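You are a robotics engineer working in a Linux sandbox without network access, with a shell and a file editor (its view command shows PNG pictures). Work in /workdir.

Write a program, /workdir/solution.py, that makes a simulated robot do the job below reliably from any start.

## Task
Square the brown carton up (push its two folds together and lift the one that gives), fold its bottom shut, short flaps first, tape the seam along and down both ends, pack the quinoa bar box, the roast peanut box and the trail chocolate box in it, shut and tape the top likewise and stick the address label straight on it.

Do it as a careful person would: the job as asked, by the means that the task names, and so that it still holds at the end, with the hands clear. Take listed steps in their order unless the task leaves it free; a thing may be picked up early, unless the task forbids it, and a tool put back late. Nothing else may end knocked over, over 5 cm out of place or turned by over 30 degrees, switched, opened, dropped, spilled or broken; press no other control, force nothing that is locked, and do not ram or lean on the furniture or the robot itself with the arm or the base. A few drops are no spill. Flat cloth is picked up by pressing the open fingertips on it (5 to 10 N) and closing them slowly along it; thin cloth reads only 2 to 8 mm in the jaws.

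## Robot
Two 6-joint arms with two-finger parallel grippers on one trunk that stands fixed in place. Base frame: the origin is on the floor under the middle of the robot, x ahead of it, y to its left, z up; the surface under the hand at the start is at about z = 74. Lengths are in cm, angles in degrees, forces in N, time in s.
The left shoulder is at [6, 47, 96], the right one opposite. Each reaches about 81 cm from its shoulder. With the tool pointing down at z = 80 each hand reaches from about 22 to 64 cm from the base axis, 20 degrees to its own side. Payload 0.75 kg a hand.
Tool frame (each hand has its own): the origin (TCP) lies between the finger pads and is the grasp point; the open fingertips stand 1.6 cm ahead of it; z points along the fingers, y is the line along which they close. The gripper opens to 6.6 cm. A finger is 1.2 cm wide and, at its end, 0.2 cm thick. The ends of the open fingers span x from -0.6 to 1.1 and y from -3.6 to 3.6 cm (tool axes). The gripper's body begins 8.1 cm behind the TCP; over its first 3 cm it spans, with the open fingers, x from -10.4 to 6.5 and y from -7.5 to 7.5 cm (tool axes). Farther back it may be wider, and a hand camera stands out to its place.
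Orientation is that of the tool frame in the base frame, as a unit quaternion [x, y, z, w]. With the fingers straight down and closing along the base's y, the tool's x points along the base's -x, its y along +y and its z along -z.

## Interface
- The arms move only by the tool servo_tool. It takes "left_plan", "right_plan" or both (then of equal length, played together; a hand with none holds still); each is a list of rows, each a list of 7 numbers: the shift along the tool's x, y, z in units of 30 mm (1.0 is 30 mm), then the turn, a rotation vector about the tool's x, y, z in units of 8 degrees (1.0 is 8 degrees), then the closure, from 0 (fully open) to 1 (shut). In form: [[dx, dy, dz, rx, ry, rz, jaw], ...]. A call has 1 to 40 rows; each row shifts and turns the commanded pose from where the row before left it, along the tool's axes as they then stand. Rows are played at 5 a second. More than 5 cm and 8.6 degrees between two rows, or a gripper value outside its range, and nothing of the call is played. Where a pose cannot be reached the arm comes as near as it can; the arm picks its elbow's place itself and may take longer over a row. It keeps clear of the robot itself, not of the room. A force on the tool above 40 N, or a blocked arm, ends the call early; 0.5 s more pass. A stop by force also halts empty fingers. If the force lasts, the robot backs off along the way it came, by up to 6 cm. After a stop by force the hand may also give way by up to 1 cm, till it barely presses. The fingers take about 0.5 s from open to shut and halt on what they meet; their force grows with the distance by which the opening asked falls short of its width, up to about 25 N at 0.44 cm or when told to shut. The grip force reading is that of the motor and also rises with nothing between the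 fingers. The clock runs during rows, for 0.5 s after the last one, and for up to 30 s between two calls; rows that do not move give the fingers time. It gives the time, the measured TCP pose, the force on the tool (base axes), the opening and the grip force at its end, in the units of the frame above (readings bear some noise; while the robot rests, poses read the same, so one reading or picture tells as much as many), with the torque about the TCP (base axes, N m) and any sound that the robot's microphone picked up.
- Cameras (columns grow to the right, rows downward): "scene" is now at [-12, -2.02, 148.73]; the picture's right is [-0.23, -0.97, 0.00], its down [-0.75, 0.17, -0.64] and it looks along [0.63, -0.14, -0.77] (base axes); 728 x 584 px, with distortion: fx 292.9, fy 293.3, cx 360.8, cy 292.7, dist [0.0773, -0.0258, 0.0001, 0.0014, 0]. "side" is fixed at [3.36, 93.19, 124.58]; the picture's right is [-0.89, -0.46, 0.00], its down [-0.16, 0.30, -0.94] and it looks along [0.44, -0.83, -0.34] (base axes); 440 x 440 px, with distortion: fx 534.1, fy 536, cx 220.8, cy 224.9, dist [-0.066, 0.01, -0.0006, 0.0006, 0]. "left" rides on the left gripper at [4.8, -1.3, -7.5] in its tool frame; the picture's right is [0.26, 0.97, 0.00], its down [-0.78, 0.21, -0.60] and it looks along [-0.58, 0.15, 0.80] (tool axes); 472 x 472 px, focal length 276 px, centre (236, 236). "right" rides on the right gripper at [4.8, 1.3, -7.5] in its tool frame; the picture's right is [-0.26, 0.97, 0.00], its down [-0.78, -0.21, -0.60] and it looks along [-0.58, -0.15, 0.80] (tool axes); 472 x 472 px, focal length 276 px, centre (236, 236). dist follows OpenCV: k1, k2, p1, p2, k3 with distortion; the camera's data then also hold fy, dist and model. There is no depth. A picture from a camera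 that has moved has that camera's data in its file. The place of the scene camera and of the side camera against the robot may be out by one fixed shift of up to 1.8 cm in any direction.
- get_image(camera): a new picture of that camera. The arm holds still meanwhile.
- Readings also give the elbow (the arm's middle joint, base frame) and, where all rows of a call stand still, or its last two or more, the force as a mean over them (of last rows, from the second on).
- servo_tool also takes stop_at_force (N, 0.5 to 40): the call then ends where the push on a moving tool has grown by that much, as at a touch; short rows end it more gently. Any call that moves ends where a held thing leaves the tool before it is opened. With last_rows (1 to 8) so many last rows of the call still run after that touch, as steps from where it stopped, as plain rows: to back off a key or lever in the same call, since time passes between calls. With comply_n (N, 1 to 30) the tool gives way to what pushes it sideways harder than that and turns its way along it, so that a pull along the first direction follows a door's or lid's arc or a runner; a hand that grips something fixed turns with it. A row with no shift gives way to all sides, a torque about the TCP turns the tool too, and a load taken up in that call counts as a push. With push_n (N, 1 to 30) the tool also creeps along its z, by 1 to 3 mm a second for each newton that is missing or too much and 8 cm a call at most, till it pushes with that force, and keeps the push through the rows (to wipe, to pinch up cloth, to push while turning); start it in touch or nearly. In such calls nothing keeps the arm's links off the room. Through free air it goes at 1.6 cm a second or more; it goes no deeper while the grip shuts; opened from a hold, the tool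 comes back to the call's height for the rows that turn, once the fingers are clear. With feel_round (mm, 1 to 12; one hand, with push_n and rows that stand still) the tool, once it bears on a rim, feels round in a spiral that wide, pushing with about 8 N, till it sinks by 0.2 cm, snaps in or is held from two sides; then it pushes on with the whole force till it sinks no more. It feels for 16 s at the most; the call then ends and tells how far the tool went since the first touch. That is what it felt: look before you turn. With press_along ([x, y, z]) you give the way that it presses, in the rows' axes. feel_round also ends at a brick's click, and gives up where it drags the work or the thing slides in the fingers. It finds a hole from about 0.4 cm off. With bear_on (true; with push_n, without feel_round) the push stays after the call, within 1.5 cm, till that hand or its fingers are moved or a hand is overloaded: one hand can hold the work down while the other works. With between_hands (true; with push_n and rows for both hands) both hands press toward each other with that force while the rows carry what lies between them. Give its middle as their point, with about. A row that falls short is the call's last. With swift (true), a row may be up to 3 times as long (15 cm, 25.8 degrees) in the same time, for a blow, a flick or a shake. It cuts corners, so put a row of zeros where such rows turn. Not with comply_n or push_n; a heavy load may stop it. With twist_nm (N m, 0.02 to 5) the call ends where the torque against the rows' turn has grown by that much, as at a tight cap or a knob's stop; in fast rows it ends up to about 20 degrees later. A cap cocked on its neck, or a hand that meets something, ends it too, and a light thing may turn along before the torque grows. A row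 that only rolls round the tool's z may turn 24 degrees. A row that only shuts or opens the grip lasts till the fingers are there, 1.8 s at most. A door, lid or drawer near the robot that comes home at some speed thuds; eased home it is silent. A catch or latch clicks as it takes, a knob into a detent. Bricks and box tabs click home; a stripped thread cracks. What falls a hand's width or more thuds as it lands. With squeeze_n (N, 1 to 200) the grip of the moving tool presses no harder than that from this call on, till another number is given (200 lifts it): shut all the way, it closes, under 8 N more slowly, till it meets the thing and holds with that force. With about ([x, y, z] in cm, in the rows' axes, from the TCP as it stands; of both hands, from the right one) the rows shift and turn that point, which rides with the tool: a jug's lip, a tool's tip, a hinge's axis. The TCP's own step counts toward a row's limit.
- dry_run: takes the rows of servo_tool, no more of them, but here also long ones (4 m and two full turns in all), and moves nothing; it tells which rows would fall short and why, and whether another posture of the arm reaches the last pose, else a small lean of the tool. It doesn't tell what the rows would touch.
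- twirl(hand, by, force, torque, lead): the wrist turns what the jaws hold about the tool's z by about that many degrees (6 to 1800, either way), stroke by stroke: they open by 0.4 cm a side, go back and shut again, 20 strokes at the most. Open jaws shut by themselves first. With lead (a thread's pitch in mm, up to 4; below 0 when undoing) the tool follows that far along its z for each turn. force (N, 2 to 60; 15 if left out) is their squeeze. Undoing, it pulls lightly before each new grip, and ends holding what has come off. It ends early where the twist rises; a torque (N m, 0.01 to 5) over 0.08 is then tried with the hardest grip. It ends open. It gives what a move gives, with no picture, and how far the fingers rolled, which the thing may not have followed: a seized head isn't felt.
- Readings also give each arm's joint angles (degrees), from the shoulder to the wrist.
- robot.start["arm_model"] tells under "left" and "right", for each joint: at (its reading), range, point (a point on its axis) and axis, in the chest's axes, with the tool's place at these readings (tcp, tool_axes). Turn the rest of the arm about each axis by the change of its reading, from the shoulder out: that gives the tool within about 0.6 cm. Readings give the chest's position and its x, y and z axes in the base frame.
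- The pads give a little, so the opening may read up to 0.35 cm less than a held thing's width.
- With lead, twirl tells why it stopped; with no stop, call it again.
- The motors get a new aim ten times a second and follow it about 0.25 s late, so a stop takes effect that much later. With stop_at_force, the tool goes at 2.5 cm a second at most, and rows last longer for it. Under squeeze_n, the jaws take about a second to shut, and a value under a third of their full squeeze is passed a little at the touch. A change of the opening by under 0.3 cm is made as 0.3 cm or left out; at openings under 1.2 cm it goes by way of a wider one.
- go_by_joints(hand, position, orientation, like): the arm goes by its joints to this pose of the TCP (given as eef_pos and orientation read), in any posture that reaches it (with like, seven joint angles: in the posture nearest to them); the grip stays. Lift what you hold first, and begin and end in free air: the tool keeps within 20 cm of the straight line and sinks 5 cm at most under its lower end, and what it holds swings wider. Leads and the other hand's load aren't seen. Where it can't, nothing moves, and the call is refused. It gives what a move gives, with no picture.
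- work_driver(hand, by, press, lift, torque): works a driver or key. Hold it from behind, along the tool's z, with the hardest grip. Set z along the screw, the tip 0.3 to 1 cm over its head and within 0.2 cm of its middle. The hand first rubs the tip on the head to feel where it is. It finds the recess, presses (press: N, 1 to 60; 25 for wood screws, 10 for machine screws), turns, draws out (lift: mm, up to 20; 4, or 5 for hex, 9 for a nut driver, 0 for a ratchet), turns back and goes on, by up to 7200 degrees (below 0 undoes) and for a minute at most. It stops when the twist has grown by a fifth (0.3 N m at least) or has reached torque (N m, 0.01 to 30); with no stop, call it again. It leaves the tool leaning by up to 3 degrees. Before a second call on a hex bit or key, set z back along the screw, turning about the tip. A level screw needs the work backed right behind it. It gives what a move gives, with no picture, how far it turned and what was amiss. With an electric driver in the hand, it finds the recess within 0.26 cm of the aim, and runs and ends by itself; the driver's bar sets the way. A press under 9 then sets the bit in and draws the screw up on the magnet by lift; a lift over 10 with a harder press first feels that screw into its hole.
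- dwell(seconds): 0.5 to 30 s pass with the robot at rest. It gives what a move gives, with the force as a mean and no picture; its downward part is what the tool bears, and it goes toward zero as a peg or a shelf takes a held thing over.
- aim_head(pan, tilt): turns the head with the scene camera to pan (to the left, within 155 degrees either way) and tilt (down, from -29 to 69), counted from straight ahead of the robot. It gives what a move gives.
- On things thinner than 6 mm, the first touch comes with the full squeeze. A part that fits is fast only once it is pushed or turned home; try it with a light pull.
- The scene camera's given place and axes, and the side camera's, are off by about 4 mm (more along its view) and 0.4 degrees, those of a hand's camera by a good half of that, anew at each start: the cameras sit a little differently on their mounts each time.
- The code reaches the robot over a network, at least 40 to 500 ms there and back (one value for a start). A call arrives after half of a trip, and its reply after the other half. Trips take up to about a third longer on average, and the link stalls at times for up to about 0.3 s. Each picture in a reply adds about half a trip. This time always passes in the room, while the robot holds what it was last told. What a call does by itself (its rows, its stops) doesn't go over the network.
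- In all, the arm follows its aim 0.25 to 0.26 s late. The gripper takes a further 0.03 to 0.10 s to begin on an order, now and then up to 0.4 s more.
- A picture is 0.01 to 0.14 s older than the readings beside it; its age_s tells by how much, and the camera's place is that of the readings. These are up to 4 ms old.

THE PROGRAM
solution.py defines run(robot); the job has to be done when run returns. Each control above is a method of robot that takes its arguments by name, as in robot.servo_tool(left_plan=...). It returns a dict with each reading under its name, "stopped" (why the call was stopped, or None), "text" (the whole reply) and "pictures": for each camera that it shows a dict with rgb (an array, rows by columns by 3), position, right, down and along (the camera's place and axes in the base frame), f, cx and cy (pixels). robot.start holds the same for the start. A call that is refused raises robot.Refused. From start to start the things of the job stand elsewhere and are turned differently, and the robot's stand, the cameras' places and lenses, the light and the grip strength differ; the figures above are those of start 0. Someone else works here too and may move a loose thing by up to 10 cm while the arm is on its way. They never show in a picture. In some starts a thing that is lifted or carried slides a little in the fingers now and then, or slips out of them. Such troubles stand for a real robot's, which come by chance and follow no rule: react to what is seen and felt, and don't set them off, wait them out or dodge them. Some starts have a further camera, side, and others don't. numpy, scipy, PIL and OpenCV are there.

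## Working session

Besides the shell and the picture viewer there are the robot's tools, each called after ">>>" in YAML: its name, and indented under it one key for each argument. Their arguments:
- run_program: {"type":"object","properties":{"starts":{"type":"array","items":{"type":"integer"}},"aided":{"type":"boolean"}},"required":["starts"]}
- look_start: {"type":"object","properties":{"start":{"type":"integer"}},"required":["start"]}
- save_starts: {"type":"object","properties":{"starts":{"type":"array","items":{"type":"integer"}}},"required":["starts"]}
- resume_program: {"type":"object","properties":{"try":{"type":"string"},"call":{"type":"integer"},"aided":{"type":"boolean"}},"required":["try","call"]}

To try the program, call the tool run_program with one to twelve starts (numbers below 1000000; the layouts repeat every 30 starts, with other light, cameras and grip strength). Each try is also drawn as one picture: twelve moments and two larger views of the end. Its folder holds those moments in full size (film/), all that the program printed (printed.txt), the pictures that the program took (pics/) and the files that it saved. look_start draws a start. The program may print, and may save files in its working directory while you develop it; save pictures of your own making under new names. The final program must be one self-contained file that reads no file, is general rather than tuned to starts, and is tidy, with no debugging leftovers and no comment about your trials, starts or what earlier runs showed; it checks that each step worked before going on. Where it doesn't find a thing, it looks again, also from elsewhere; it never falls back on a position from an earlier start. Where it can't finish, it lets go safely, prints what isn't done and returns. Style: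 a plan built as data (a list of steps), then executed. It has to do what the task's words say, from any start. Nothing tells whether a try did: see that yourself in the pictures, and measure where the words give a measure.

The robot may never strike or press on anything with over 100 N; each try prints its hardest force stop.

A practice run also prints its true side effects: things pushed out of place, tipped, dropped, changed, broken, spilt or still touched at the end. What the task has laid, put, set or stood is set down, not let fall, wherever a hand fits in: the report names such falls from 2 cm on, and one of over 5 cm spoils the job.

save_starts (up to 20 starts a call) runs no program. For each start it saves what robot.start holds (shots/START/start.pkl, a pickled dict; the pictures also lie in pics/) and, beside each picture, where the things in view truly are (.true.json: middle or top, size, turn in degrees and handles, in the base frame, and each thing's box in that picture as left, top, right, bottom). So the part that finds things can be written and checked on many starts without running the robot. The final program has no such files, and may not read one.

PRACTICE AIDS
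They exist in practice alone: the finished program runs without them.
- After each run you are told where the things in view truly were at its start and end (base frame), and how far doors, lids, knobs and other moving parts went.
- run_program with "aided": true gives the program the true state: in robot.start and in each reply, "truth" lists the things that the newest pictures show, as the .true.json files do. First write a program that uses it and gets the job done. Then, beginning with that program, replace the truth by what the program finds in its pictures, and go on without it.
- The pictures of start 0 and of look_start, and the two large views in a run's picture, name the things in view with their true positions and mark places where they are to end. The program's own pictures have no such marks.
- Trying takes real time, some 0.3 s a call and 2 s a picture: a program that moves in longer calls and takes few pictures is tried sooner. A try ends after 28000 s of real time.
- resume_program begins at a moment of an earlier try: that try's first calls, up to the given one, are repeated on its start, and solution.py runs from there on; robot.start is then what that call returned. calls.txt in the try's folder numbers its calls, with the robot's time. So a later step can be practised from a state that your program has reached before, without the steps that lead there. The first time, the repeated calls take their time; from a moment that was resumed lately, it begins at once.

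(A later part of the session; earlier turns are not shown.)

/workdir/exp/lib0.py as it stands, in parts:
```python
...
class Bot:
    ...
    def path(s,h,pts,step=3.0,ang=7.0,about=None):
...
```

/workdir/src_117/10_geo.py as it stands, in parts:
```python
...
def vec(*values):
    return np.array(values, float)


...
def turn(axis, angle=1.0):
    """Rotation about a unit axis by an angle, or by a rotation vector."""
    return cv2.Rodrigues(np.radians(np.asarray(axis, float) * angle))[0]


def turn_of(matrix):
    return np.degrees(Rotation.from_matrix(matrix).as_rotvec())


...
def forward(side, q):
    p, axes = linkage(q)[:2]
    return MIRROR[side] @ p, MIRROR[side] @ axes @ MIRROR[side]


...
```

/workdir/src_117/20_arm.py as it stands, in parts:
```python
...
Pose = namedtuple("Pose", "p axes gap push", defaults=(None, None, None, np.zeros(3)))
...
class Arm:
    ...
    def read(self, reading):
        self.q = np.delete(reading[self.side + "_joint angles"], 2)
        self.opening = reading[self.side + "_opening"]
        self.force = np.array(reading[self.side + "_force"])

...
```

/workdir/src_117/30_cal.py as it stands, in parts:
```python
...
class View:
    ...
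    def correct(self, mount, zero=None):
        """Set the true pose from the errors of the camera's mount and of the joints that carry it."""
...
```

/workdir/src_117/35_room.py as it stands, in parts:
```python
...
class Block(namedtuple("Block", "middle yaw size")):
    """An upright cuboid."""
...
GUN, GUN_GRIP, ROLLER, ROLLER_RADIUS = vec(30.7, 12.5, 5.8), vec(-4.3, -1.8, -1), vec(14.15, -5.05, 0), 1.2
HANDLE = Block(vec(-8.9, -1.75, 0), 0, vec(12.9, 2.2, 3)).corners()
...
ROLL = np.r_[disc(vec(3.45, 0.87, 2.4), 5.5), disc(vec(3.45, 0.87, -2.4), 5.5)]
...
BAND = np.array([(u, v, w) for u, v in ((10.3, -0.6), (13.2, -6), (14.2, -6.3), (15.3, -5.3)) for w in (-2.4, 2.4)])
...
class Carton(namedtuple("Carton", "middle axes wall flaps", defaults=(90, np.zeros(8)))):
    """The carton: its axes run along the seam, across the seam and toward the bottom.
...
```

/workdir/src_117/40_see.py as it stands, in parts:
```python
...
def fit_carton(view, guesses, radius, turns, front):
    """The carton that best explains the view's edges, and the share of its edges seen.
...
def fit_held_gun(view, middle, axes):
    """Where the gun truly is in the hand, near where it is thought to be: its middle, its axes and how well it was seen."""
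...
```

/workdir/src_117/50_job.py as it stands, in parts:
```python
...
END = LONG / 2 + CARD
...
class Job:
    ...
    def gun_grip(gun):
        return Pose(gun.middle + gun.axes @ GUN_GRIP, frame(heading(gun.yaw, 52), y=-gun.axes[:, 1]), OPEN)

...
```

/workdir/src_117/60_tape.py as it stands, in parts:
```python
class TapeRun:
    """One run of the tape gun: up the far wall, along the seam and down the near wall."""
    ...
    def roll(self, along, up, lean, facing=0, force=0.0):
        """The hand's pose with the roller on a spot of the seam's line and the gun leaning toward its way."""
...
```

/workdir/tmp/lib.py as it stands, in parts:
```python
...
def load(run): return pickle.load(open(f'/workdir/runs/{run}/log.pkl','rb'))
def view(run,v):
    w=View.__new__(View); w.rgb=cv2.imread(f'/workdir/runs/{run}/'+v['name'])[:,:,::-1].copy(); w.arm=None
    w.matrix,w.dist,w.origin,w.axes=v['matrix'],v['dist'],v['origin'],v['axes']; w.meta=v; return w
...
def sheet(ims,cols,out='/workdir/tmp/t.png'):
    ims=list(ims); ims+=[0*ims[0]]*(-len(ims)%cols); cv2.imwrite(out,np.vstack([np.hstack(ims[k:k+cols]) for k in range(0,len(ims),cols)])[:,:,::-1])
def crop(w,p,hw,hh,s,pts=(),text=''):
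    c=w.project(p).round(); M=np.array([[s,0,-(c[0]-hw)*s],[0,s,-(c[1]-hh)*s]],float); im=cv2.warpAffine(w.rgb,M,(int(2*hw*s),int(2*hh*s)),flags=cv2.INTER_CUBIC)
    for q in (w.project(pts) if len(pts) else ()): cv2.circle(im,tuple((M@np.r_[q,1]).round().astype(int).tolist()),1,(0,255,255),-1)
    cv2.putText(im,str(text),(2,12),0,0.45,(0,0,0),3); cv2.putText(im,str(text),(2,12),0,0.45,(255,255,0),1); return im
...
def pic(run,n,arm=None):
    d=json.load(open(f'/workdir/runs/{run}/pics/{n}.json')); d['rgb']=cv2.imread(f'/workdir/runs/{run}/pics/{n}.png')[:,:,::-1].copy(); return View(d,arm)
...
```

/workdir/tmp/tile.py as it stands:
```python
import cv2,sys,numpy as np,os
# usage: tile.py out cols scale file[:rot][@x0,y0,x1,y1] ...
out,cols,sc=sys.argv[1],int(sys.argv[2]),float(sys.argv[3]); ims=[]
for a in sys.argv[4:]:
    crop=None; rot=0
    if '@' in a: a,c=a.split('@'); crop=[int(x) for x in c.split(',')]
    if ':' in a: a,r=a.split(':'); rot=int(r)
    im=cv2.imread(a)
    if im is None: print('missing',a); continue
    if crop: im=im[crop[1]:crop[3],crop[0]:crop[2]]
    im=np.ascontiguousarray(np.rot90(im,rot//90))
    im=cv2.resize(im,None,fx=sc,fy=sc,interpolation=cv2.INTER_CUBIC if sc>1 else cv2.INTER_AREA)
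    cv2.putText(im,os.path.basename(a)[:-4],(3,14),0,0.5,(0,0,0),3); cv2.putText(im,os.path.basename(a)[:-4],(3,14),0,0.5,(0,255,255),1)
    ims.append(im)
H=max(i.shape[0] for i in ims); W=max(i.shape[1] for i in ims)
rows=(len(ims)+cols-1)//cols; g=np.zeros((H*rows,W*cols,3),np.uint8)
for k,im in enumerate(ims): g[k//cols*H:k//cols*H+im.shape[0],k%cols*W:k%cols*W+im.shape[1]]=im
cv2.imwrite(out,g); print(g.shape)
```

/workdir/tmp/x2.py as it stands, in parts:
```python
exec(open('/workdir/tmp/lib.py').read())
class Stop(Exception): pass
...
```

View /workdir/tmp/t.png

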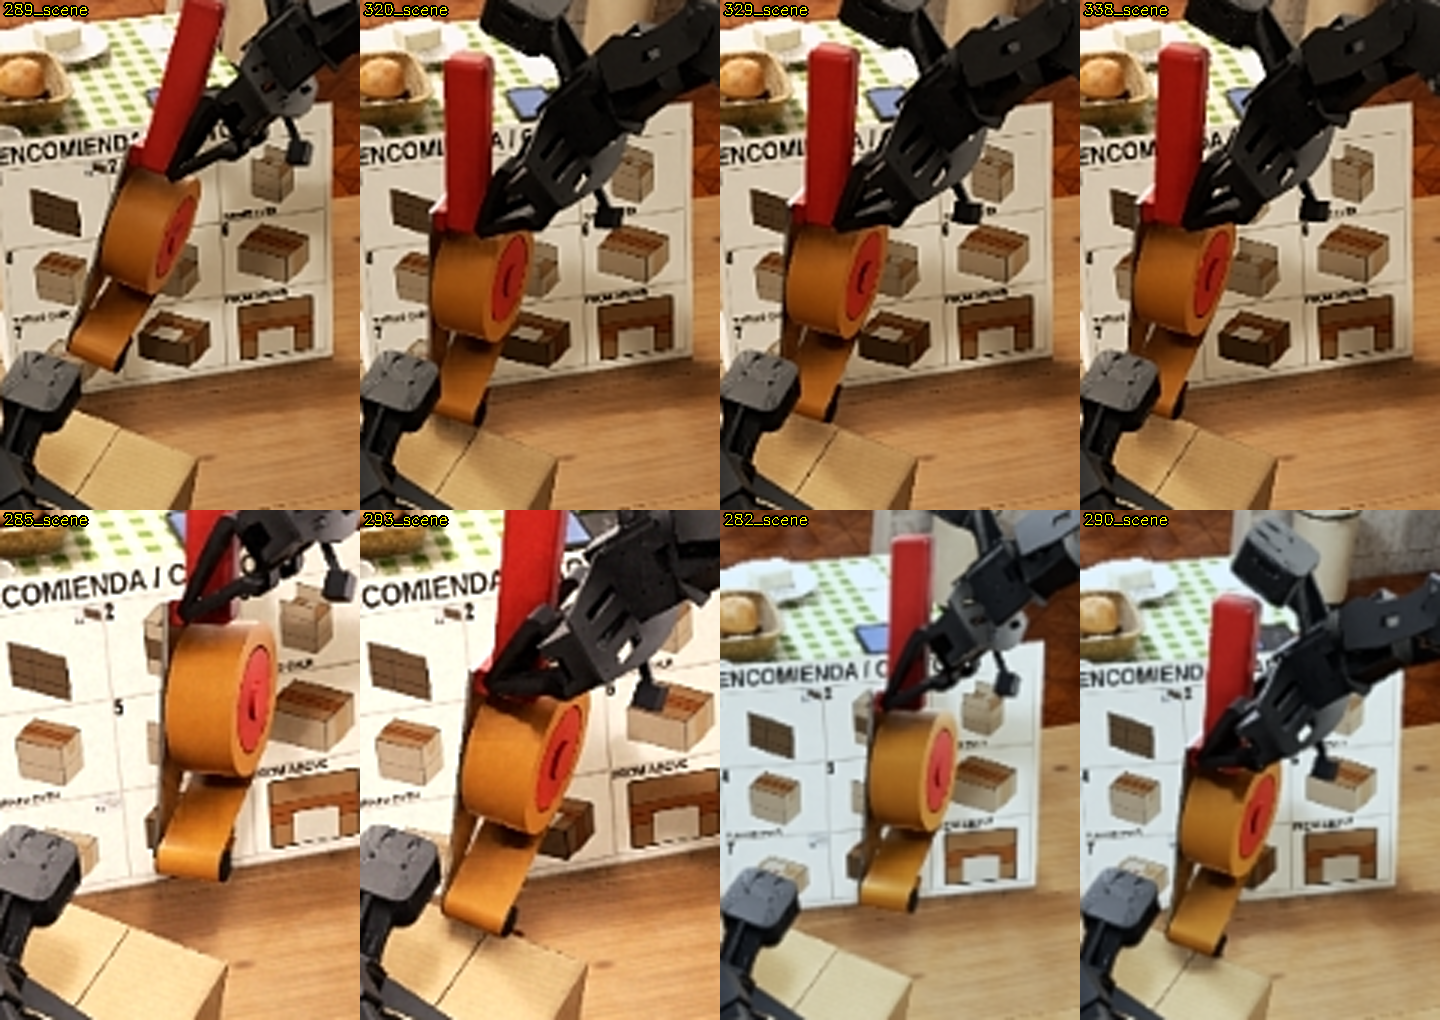

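```bash
cd /workdir/runs; python3 ../tmp/tile.py /workdir/tmp/t.png 4 3 $(for n in 585 616 768 799 ; do echo 117_start600/pics/${n}_scene.png@345,130,465,300; done); python3 ../tmp/tile.py /workdir/tmp/a.png 3 1 117_start600/pics/{281,577,760}_right.png 117_start606/pics/277_right.png  117_start605/pics/$(ls 117_start605/pics | grep '^2.*right.png' | head -1) 106_start60/$(ls 106_start60 | grep '^2.*r.png' | head -1); grep -A14 -- '-- 13' 106_start60/notes.txt | cut -c1-170
```

```text
(510, 1440, 3)
(944, 1416, 3)
#234 -- 13 tape the bottom
#238 carton [ 37.9 -14.3  86.5] yaw 139 wall 88 q 0.45 [90. 90. 90. 90.] T [42.5, -8.4, 86.6] 139.0 90 rb=92 bb=90 fb=90 rw=88 lb=91 lw=88 bt=3
#247    (-13.8, 3.0, -15.0, -90.0)  roller [-15.3  -0.    3.6] true [-15.    2.6   4.6] [-6. -1. -7.] 2.19 
#248    gauge [-0.9  0.1  2.5] q 10
#248 carton [ 37.8 -14.4  86.5] yaw 139 wall 88 q 0.48 [90. 90. 90. 90.] T [42.5, -8.4, 86.6] 139.0 90 rb=92 bb=90 fb=90 rw=88 lb=91 lw=88 bt=3
#249    (-13.3, -4.2, -25.0, -90.0)  roller [-15.    0.   -3.5] true [-14.4   0.3  -3.3] [-0.  0. -3.] 2.19 
#250    (-11.3, -4.2, -25.0, -90.0, 0.0)  roller [-13.    0.1  -3.9] true [-12.4   0.3  -3.7] [ 6.  0. -4.] 2.19 
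#251    (-11.3, -4.2, -25.0, -90.0, 9.0)  roller [-12.   -0.1  -3.8] true [-12.   -0.   -4.2] [ 6. -3. -5.] 2.25 rip
#252    (-11.3, -0.5, -25.0, -90.0, 0.0)  roller [-13.3  -0.1  -0.1] true [-12.8  -1.1  -0.3] [ 0. -0. -5.] 2.19 rip, rip
#253    (-11.8, 1.8, -12.5, -90.0)  roller [-13.2   0.1   1.9] true [-12.6  -1.    1.9] [ 5.  1. -3.] 2.19 
#255    (-10.2, 0.8, 0.0, 0.0, 0.0)  roller [-10.3  -0.1   2.3] true [-9.7 -1.2  2.2] [ 5.  2. -3.] 2.19 
#256    gauge [ 0.2 -0.4 -1. ] q 9
#256 carton [ 37.9 -14.4  86.5] yaw 139 wall 88 q 0.41 [90. 90. 90. 90.] T [42.5, -8.4, 86.6] 139.0 90 rb=92 bb=90 fb=90 rw=88 lb=91 lw=88 bt=3
#258    (-10.2, 0.8, 0.0, 0.0, 0.0)  roller [-10.2   0.1   2.5] true [-9.5 -0.1  2.4] [-4. -1. -7.] 2.19 
#259    (-10.2, 0.0, 0.0, 0.0, 12.0)  roller [-10.5   0.1   1.3] true [-9.7 -0.1  1.2] [ 0. -1. 11.] 2.19 rip
```

View /workdir/tmp/t.png

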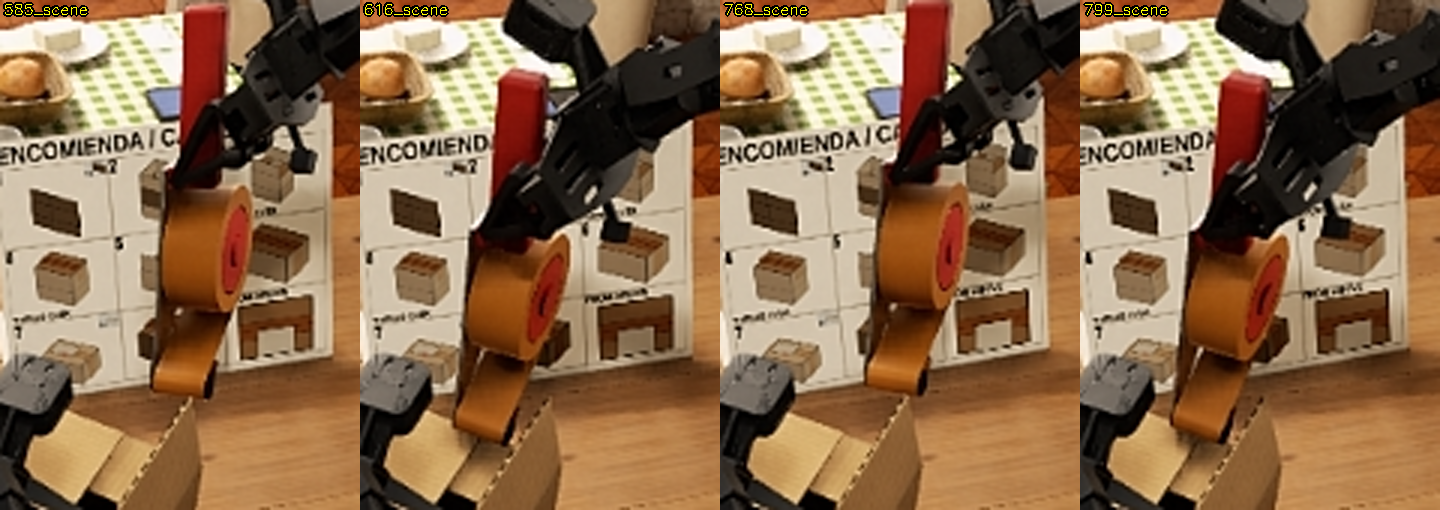

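View /workdir/tmp/a.png

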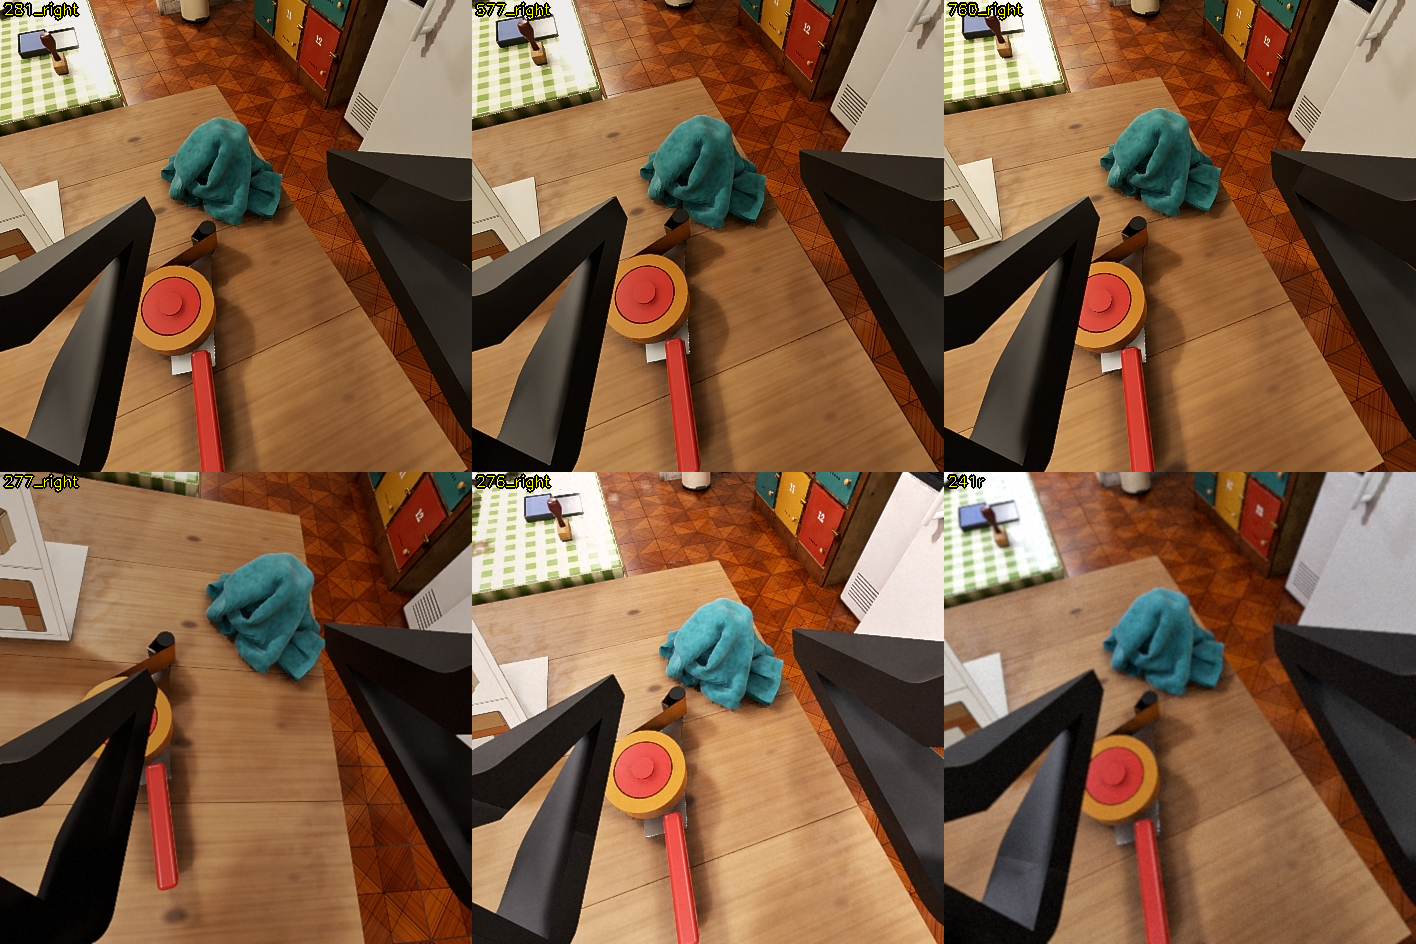

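```bash
cd /workdir && cat > tmp/strokes.py <<'E'
import glob,re,sys,os
for d in sorted(sum((glob.glob(f'runs/{p}_start*') for p in sys.argv[1:]),[])):
    if not os.path.exists(d+'/notes.txt'): continue
    out=[];cur=None
    for l in open(d+'/notes.txt'):
        if '-- ' in l and ' tape the' in l: cur=[]; out.append(cur); continue
        elif ' -- ' in l: cur=None
        if cur is None: continue
        m=re.match(r'#\d+\s+\((.*?)\)',l)
        if 'TROUBLE' in l: cur.append('!'+l.split('TROUBLE')[1][:25])
        if 'gauge' in l and (not cur or cur[-1][0]=='!'): cur.append('g'+l.split('gauge')[1].strip().replace('  ',' '))
        if m:
            s=[float(x) for x in m[1].split(',')]; r=l.count('rip')
            if s[:2]==[-11.3,-0.5]: cur.append(f'W{r}')
            elif s[:2]==[-11.3,-4.2] and s[4]>0: cur.append(f'p{r}')
            elif len(s)==5 and s[4]==12 and s[3]==0 and r==0 and s[0] in(-7.6,-5.2,-2.8,-0.3,2.3,4.9,7.5,10.1,-7.1,-4.7,-2.3,0.2,2.8,5.4,8.0): cur.append(f'{s[0]}')
            elif s[:2]==[11.3,-5.7]: cur.append(f'N{r}')
    for c in out: print(os.path.basename(d),' '.join(c))
E
python3 tmp/strokes.py 097 100 101 106 114 116 | cut -c1-200
```

```text
097_start32 g[-0.6 0.6 2.8] q 13 p1 W2 N2
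097_start32 g[-0.4 0.5 3.3] q 14 p1 W2 N2
097_start34 g[-0.7 0.1 2.1] q 13 p1 W2 N1
097_start34 g[-0.8 0.3 2.2] q 13 p1 W2 N2
097_start38 g[0.3 0.2 0.8] q 14 p1 W2 N1
097_start38 g[0.3 0. 0.8] q 14 p1 W2 N2
097_start39 g[-0.4 0.2 2.7] q 10 p1 W1 N2
097_start39 g[-0.4 0.2 3.1] q 12 p1 W1 N3
097_start40 g[-0.6 0.5 2.7] q 12 p1 W2 N1
097_start40 g[-0.  0.3 2.2] q 13 p1 W2 N2
097_start41 g[-0.3 0.  3.3] q 10 p1 W2 N1
097_start47 g[-0.4 -0.2 3.1] q 10 p1 W2 N1
097_start49 g[-0.5 0.4 2.7] q 10 p1 W2 N1
097_start49 g[-0.7 0.1 2.7] q 10 p1 W2 N2
097_start51 g[-0.  0.1 1.1] q 13 p1 W2 N2
097_start51 g[-0.  0.  1.7] q 13 p1 W2 N3 ! the tape has gaps [('dev g[-0.1 0.1 2.3] q 12 p1 W2 N2 ! the tape has gaps [('dev g[0.2 0.1 1.5] q 13 p1 W1 N3
097_start52 g[0.2 0.6 2.4] q 13 p1 W2 N2
097_start52 g[-0.3 0.4 3.5] q 12 p1 W1 N3
097_start53 g[-0.3 0.3 2.9] q 13 p1 W2 N2
097_start53 g[-0.4 0.  3.2] q 14 p1 W1 N2
097_start54 g[-0.9 -0.1 3. ] q 10 p1 W2 N2
097_start54 g[-0.6 0.  3.2] q 10 p1 W2 N3
106_start60 g[-0.9 0.1 2.5] q 10 p1 W2 N1
106_start60 g[-0.7 0.5 3.3] q 10 p1 W2 N2
106_start61 g[0. 0.5 0.2] q 11 p1 W0 p0 W0 p0 W0 p0 W0 -2.8 N0 N0 N0 N0 ! the tape has gaps [('dev g[0. 0.6 0.3] q 12 p1 W0 p0 W2 N1
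106_start61 ! the move was stopped: st ! the move was stopped: st g[ 0.6 0.1 -0.2] q 13 p0 p1 W1 N1
106_start63 ! the move was stopped: st ! the move was stopped: st ! the tape gun was not fou ! the tape gun was not fou
106_start65 g[-0.3 -0.  2.6] q 10 p1 W2 N1
106_start65 g[-0.4 0.2 2.5] q 10 p1 W1 N2
106_start66 g[-0.5 0.6 2.9] q 7 p1 W1 N2
106_start66 g[-0.7 0.3 2.7] q 9 p1 W1 N2
106_start67 g[-0.4 0.4 3. ] q 11 p1 W2 N2
106_start67 g[-0.5 -0.1 3.2] q 12 p1 W2 N2
106_start78 g[-0.4 0.1 1.6] q 7 p1 W2 N2
106_start78 g[-0.4 -0.1 1.6] q 10 p1 W2 N3
106_start79 g[-0.1 0.3 -0.3] q 14 p1 W0 p1 W0 p0 W0 p0 W0 N1
106_start79 g[-0.2 0.3 -1.9] q 13 p1 W1 N2
106_start85 g[ 0.1 -0.2 -1.7] q 12 p1 W1 N1
106_start85 g[-0.4 -0.1 0.7] q 11 p1 W2 N3
106_start86 g[ 0.1 0.1 -0.2] q 13 p1 W2 N1
106_start86 g[-0.2 0.2 2.8] q 12 p1 W1 N0 N2
114_start301 g[-0.5 0.5 3.4] q 12 p1 W2 N1
114_start301 g[-0.1 0.2 3.5] q 11 p1 W2 N2
114_start309 g[-0.6 0.4 1.9] q 10 p1 W2 N1
114_start309 g[-0.1 0.2 0.8] q 11 p1 W2 N2
114_start310 g[-0.4 -0.1 -1. ] q 15 p1 W1 2.3 N1
114_start310 g[-0.4 -0.1 -2.5] q 12 p2 W1 N2
114_start318 g[-0.5 0.  1.8] q 9 p1 W2 N1
114_start318 g[-0.1 -0.1 -0.7] q 10 p1 W2 N3
114_start319 g[-0.4 0. -1.7] q 14 p1 W0 p0 W1 N1
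114_start319 g[-0.1 0.  0.2] q 14 p1 W3 N2
114_start320 g[-0.2 0.4 2.7] q 11 p1 W2 N1
114_start320 g[-0.5 0.3 3. ] q 11 p1 W2 N1
114_start344 g[-0.7 0.6 3. ] q 13 p1 W2 N1
114_start344 g[-0.5 0.3 2.4] q 14 p1 W2 N2
114_start354 g[-0.3 0.1 2.5] q 11 ! the move was stopped: st ! the tape gun was not fou ! the tape gun was not fou ! the tape gun was not fou
114_start373 g[-1.  0.2 3.5] q 13 p1 W2 N1
114_start375 g[-0.3 0.2 1.5] q 11 p1 W2 N1
114_start375 g[-0.2 0.2 1.5] q 14 p1 W2 N2
114_start72 g[-0.6 0.5 2.9] q 13 p1 W2 N1
114_start72 g[-0.1 0.2 -1.4] q 12 p1 W2 N2
114_start73 g[-0.3 0.4 3.2] q 10 p1 W2 N1
114_start73 g[-0.8 0.4 3.1] q 11 p1 W2 N0 N0 N1
116_start354 g[-0.4 0.1 2.3] q 11 p1 W1 N1
116_start354 g[-0.4 0.1 1.6] q 13 p1 W2 N1
116_start373 g[-0.9 0.4 3.6] q 12 p1 W1 N1
116_start373 ! the move was stopped: st g[-0.6 0.6 3.5] q 14 p1 W2 2.3 N0 N0 N1
116_start402 g[-0.2 0.4 2. ] q 10 p1 W2 N1
116_start402 g[-0.1 0.3 -0.2] q 11 p1 W2 N2
116_start403 g[-0.  0.4 2.4] q 15 p1 W2 N1
116_start403 g[-0.4 0.4 3.4] q 13 p1 W2 N2
116_start404 g[-0.6 0.2 1.8] q 11 p1 W2 N1
116_start404 g[-0.8 -0.  2.3] q 10 p1 W2 N0 N0 N2
116_start405 g[-0.4 0.2 3.1] q 9 p1 W2 N1
116_start405 g[-0.2 0.3 3.3] q 12 p1 W2 N2
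116_start406 g[-0.4 0.2 1.3] q 10 p1 W2 N1
116_start406 g[-0.3 0.  2. ] q 12 p1 W2 N2
116_start407 g[-0.  0.3 0.6] q 13 p1 W2 N1
116_start407 g[-0.6 0.2 3.2] q 11 p1 W2 N2
116_start408 g[-0.  0.2 -0.3] q 11 p1 W1 N1
116_start408 g[ 0.3 0. -0.4] q 12 p1 W2 N3
116_start409 g[-0.6 -0.2 2.6] q 9 p1 W2 N1
116_start409 g[-0.4 0.4 2.9] q 10 p1 W2 N0 N0 N2
116_start410 g[ 0.3 0.1 -0.6] q 10 p1 W2 N1
116_start410 g[-0. -0.1 2.5] q 11 p1 W3 N0 N2
116_start73 g[ 0.2 -0.  0.7] q 11 p1 W2 N1
116_start73 g[-0.4 0.4 3.4] q 9 p1 W2 N0 N0 N1
```

```bash
cd /workdir && cat > tmp/held.py <<'E'
exec(open('/workdir/tmp/lib.py').read())
gun0=Block(vec(55,-55,76.9),10,GUN); hold0=Job.gun_grip(gun0).axes.T@gun0.axes@turn(Y,10); lever0=hold0@(ROLLER-GUN_GRIP)
def test(name,w,hand):
    axes=hand.axes@hold0; m0=hand.p+hand.axes@lever0-axes@ROLLER
    m,A,q=fit_held_gun(w,m0,axes)
    print(name,'grip shift',(m+A@GUN_GRIP-hand.p)@A,'turn',turn_of(axes.T@A),'q %.1f'%q,flush=True)
    return crop(w,m,40,70,3,m+np.r_[ROLL,BAND,HANDLE]@A.T,name[4:])
ims=[]
run='117_start600'; head=vec(0.2,0.3,-0.1,-0.2,-0.2,0.3)
for a,b in (('278','289'),('574','585')):
    w=pic(run,a+'_scene').correct(head)
    c,q=fit_carton(w,[Carton(vec(37.5,-14.3,86.5),turn(Z,138),90,np.repeat([90.,0],4))],4,range(-8,9,4),28)
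    job=Job.__new__(Job); job.carton=c; job.gun_hold=hold0; job.body=None; job.right=namedtuple('A','lever')(lever0); t=TapeRun(job)
    ims.append(test(run+b,pic(run,b+'_scene').correct(head),t.roll(-END-2.5,3,-15,-90)))
import re
for d in sorted(sum((glob.glob(f'/workdir/runs/{p}_start*') for p in sys.argv[1:]),[])):
    run=os.path.basename(d); L=load(run); txt=open(d+'/notes.txt').read()
    for m in re.finditer(r'tape the (?:bottom|top)\n(?:.*\n)*?#(\d+)\s+gauge',txt):
        v=next(v for v in L['views'] if v['name'].startswith('%03ds'%int(m[1])))
        ims.append(test(run+'_'+m[1],view(run,v),Pose(*forward('right',v['q']['right']))))
sheet(ims[:12],6)
E
python3 tmp/held.py 116 114
```

```text
117_start600289 grip shift [-0.5 -0.2 -1.1] turn [-0.  16.5  0. ] q 3.3
117_start600585 grip shift [-0.3  0.   0. ] turn [-0.  -9.5  0.9] q 12.9
114_start301_249 grip shift [-0.1  0.1  0.1] turn [  0.  -10.2   1.2] q 11.7
114_start301_495 grip shift [ 0.4 -0.   0.1] turn [ -0.  -10.6   0.7] q 11.2
114_start309_258 grip shift [-0.5 -0.1 -0.2] turn [-0.  -6.6  1.5] q 9.7
114_start309_497 grip shift [-0.1 -0.1 -0.3] turn [ 0.  -3.4  0.9] q 11.3
114_start310_283 grip shift [-0.4 -0.  -0. ] turn [-0.   3.1 -0.3] q 14.6
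114_start310_552 grip shift [-0.4 -0.  -0.2] turn [ 0.   7.1 -0.3] q 12.2
114_start318_240 grip shift [-0.3  0.  -0.1] turn [ 0.  -6.1  0.1] q 9.5
114_start318_479 grip shift [-0.1 -0.1 -0.2] turn [ 0.   1.5 -0.1] q 9.6
114_start319_252 grip shift [-0.4 -0.1 -0.2] turn [0.  4.8 0.4] q 14.4
114_start319_498 grip shift [-0.2 -0.1 -0. ] turn [-0.  -0.7  0.3] q 14.3
114_start320_251 grip shift [ 0.1 -0.  -0.2] turn [ 0.  -9.1  1.3] q 11.3
114_start320_496 grip shift [-0.2 -0.  -0.3] turn [ -0.  -10.5   1.1] q 11.1
114_start344_263 grip shift [-0.3  0.1 -0.1] turn [-0.  -9.8  1.5] q 13.1
114_start344_502 grip shift [-0.3 -0.1 -0.1] turn [-0.  -7.9  1.1] q 13.5
114_start354_244 grip shift [-0.   0.  -0.3] turn [-0.  -8.8  0.4] q 11.1
114_start373_349 grip shift [-0.4  0.1  0.1] turn [  0.  -11.1   0.2] q 13.4
114_start375_242 grip shift [-0.1  0.1  0. ] turn [-0.  -4.8  0.5] q 11.0
114_start375_481 grip shift [-0.   0.1  0. ] turn [ 0.  -4.6  0.4] q 13.9
114_start72_252 grip shift [-0.3  0.1  0. ] turn [ 0.  -9.   1.1] q 13.0
114_start72_492 grip shift [-0.1  0.1 -0. ] turn [0.  4.4 0.5] q 12.1
114_start73_260 grip shift [ 0.1  0.1 -0. ] turn [-0.  -9.9  1.1] q 9.7
114_start73_500 grip shift [-0.5  0.1  0. ] turn [-0.  -9.9  1. ] q 10.6
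116_start354_241 grip shift [-0.2 -0.1 -0.1] turn [ 0.  -7.6  0.5] q 11.0
116_start354_488 grip shift [-0.3 -0.1 -0.2] turn [-0.  -5.8  0.5] q 12.7
116_start373_269 grip shift [-0.4  0.   0.1] turn [  0.  -11.3   1.2] q 12.4
116_start373_556 grip shift [-0.2  0.   0.2] turn [ -0.  -10.5   1.7] q 13.9
116_start402_250 grip shift [-0.   0.1  0.1] turn [ 0.  -6.1  1. ] q 10.2
116_start402_492 grip shift [-0.1  0.  -0. ] turn [-0.   0.7  0.8] q 10.6
116_start403_248 grip shift [ 0.2  0.  -0. ] turn [ 0.  -7.5  1. ] q 14.7
116_start403_511 grip shift [ 0.   0.1 -0. ] turn [ -0.  -10.6   1. ] q 13.1
116_start404_239 grip shift [-0.5 -0.1 -0.2] turn [ 0.  -6.4  0.9] q 10.9
116_start404_487 grip shift [-0.6 -0.   0.1] turn [-0.  -7.3 -0. ] q 9.9
116_start405_239 grip shift [0.  0.  0.1] turn [-0.  -9.2  0.5] q 9.2
116_start405_485 grip shift [ 0.3  0.1 -0. ] turn [ -0.  -10.3   0.6] q 12.0
116_start406_262 grip shift [-0.3  0.  -0.3] turn [-0.  -5.   0.7] q 10.4
116_start406_498 grip shift [-0.  -0.1 -0.3] turn [ 0.  -7.3  0.2] q 11.6
116_start407_253 grip shift [-0. -0. -0.] turn [ 0.  -2.1  1. ] q 12.7
116_start407_494 grip shift [-0.1  0.   0. ] turn [  0.  -10.    0.8] q 10.5
116_start408_250 grip shift [-0.1 -0.  -0.1] turn [-0.   0.6  0.6] q 11.5
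116_start408_490 grip shift [ 0.2 -0.1 -0.1] turn [0.  0.8 0.3] q 12.2
116_start409_245 grip shift [-0.2 -0.1 -0.2] turn [-0.  -8.8 -0.3] q 8.9
116_start409_483 grip shift [-0.1  0.   0. ] turn [ 0.  -9.1  1.2] q 10.5
116_start410_253 grip shift [ 0.3 -0.  -0. ] turn [-0.   1.8  0.2] q 10.0
116_start410_562 grip shift [ 0.3  0.  -0. ] turn [-0.  -7.8 -0.3] q 10.6
116_start73_259 grip shift [ 0.3  0.1 -0. ] turn [ 0.  -2.2 -0.2] q 10.7
116_start73_520 grip shift [ 0.   0.1 -0.1] turn [  0.  -10.9   1.1] q 9.5
```

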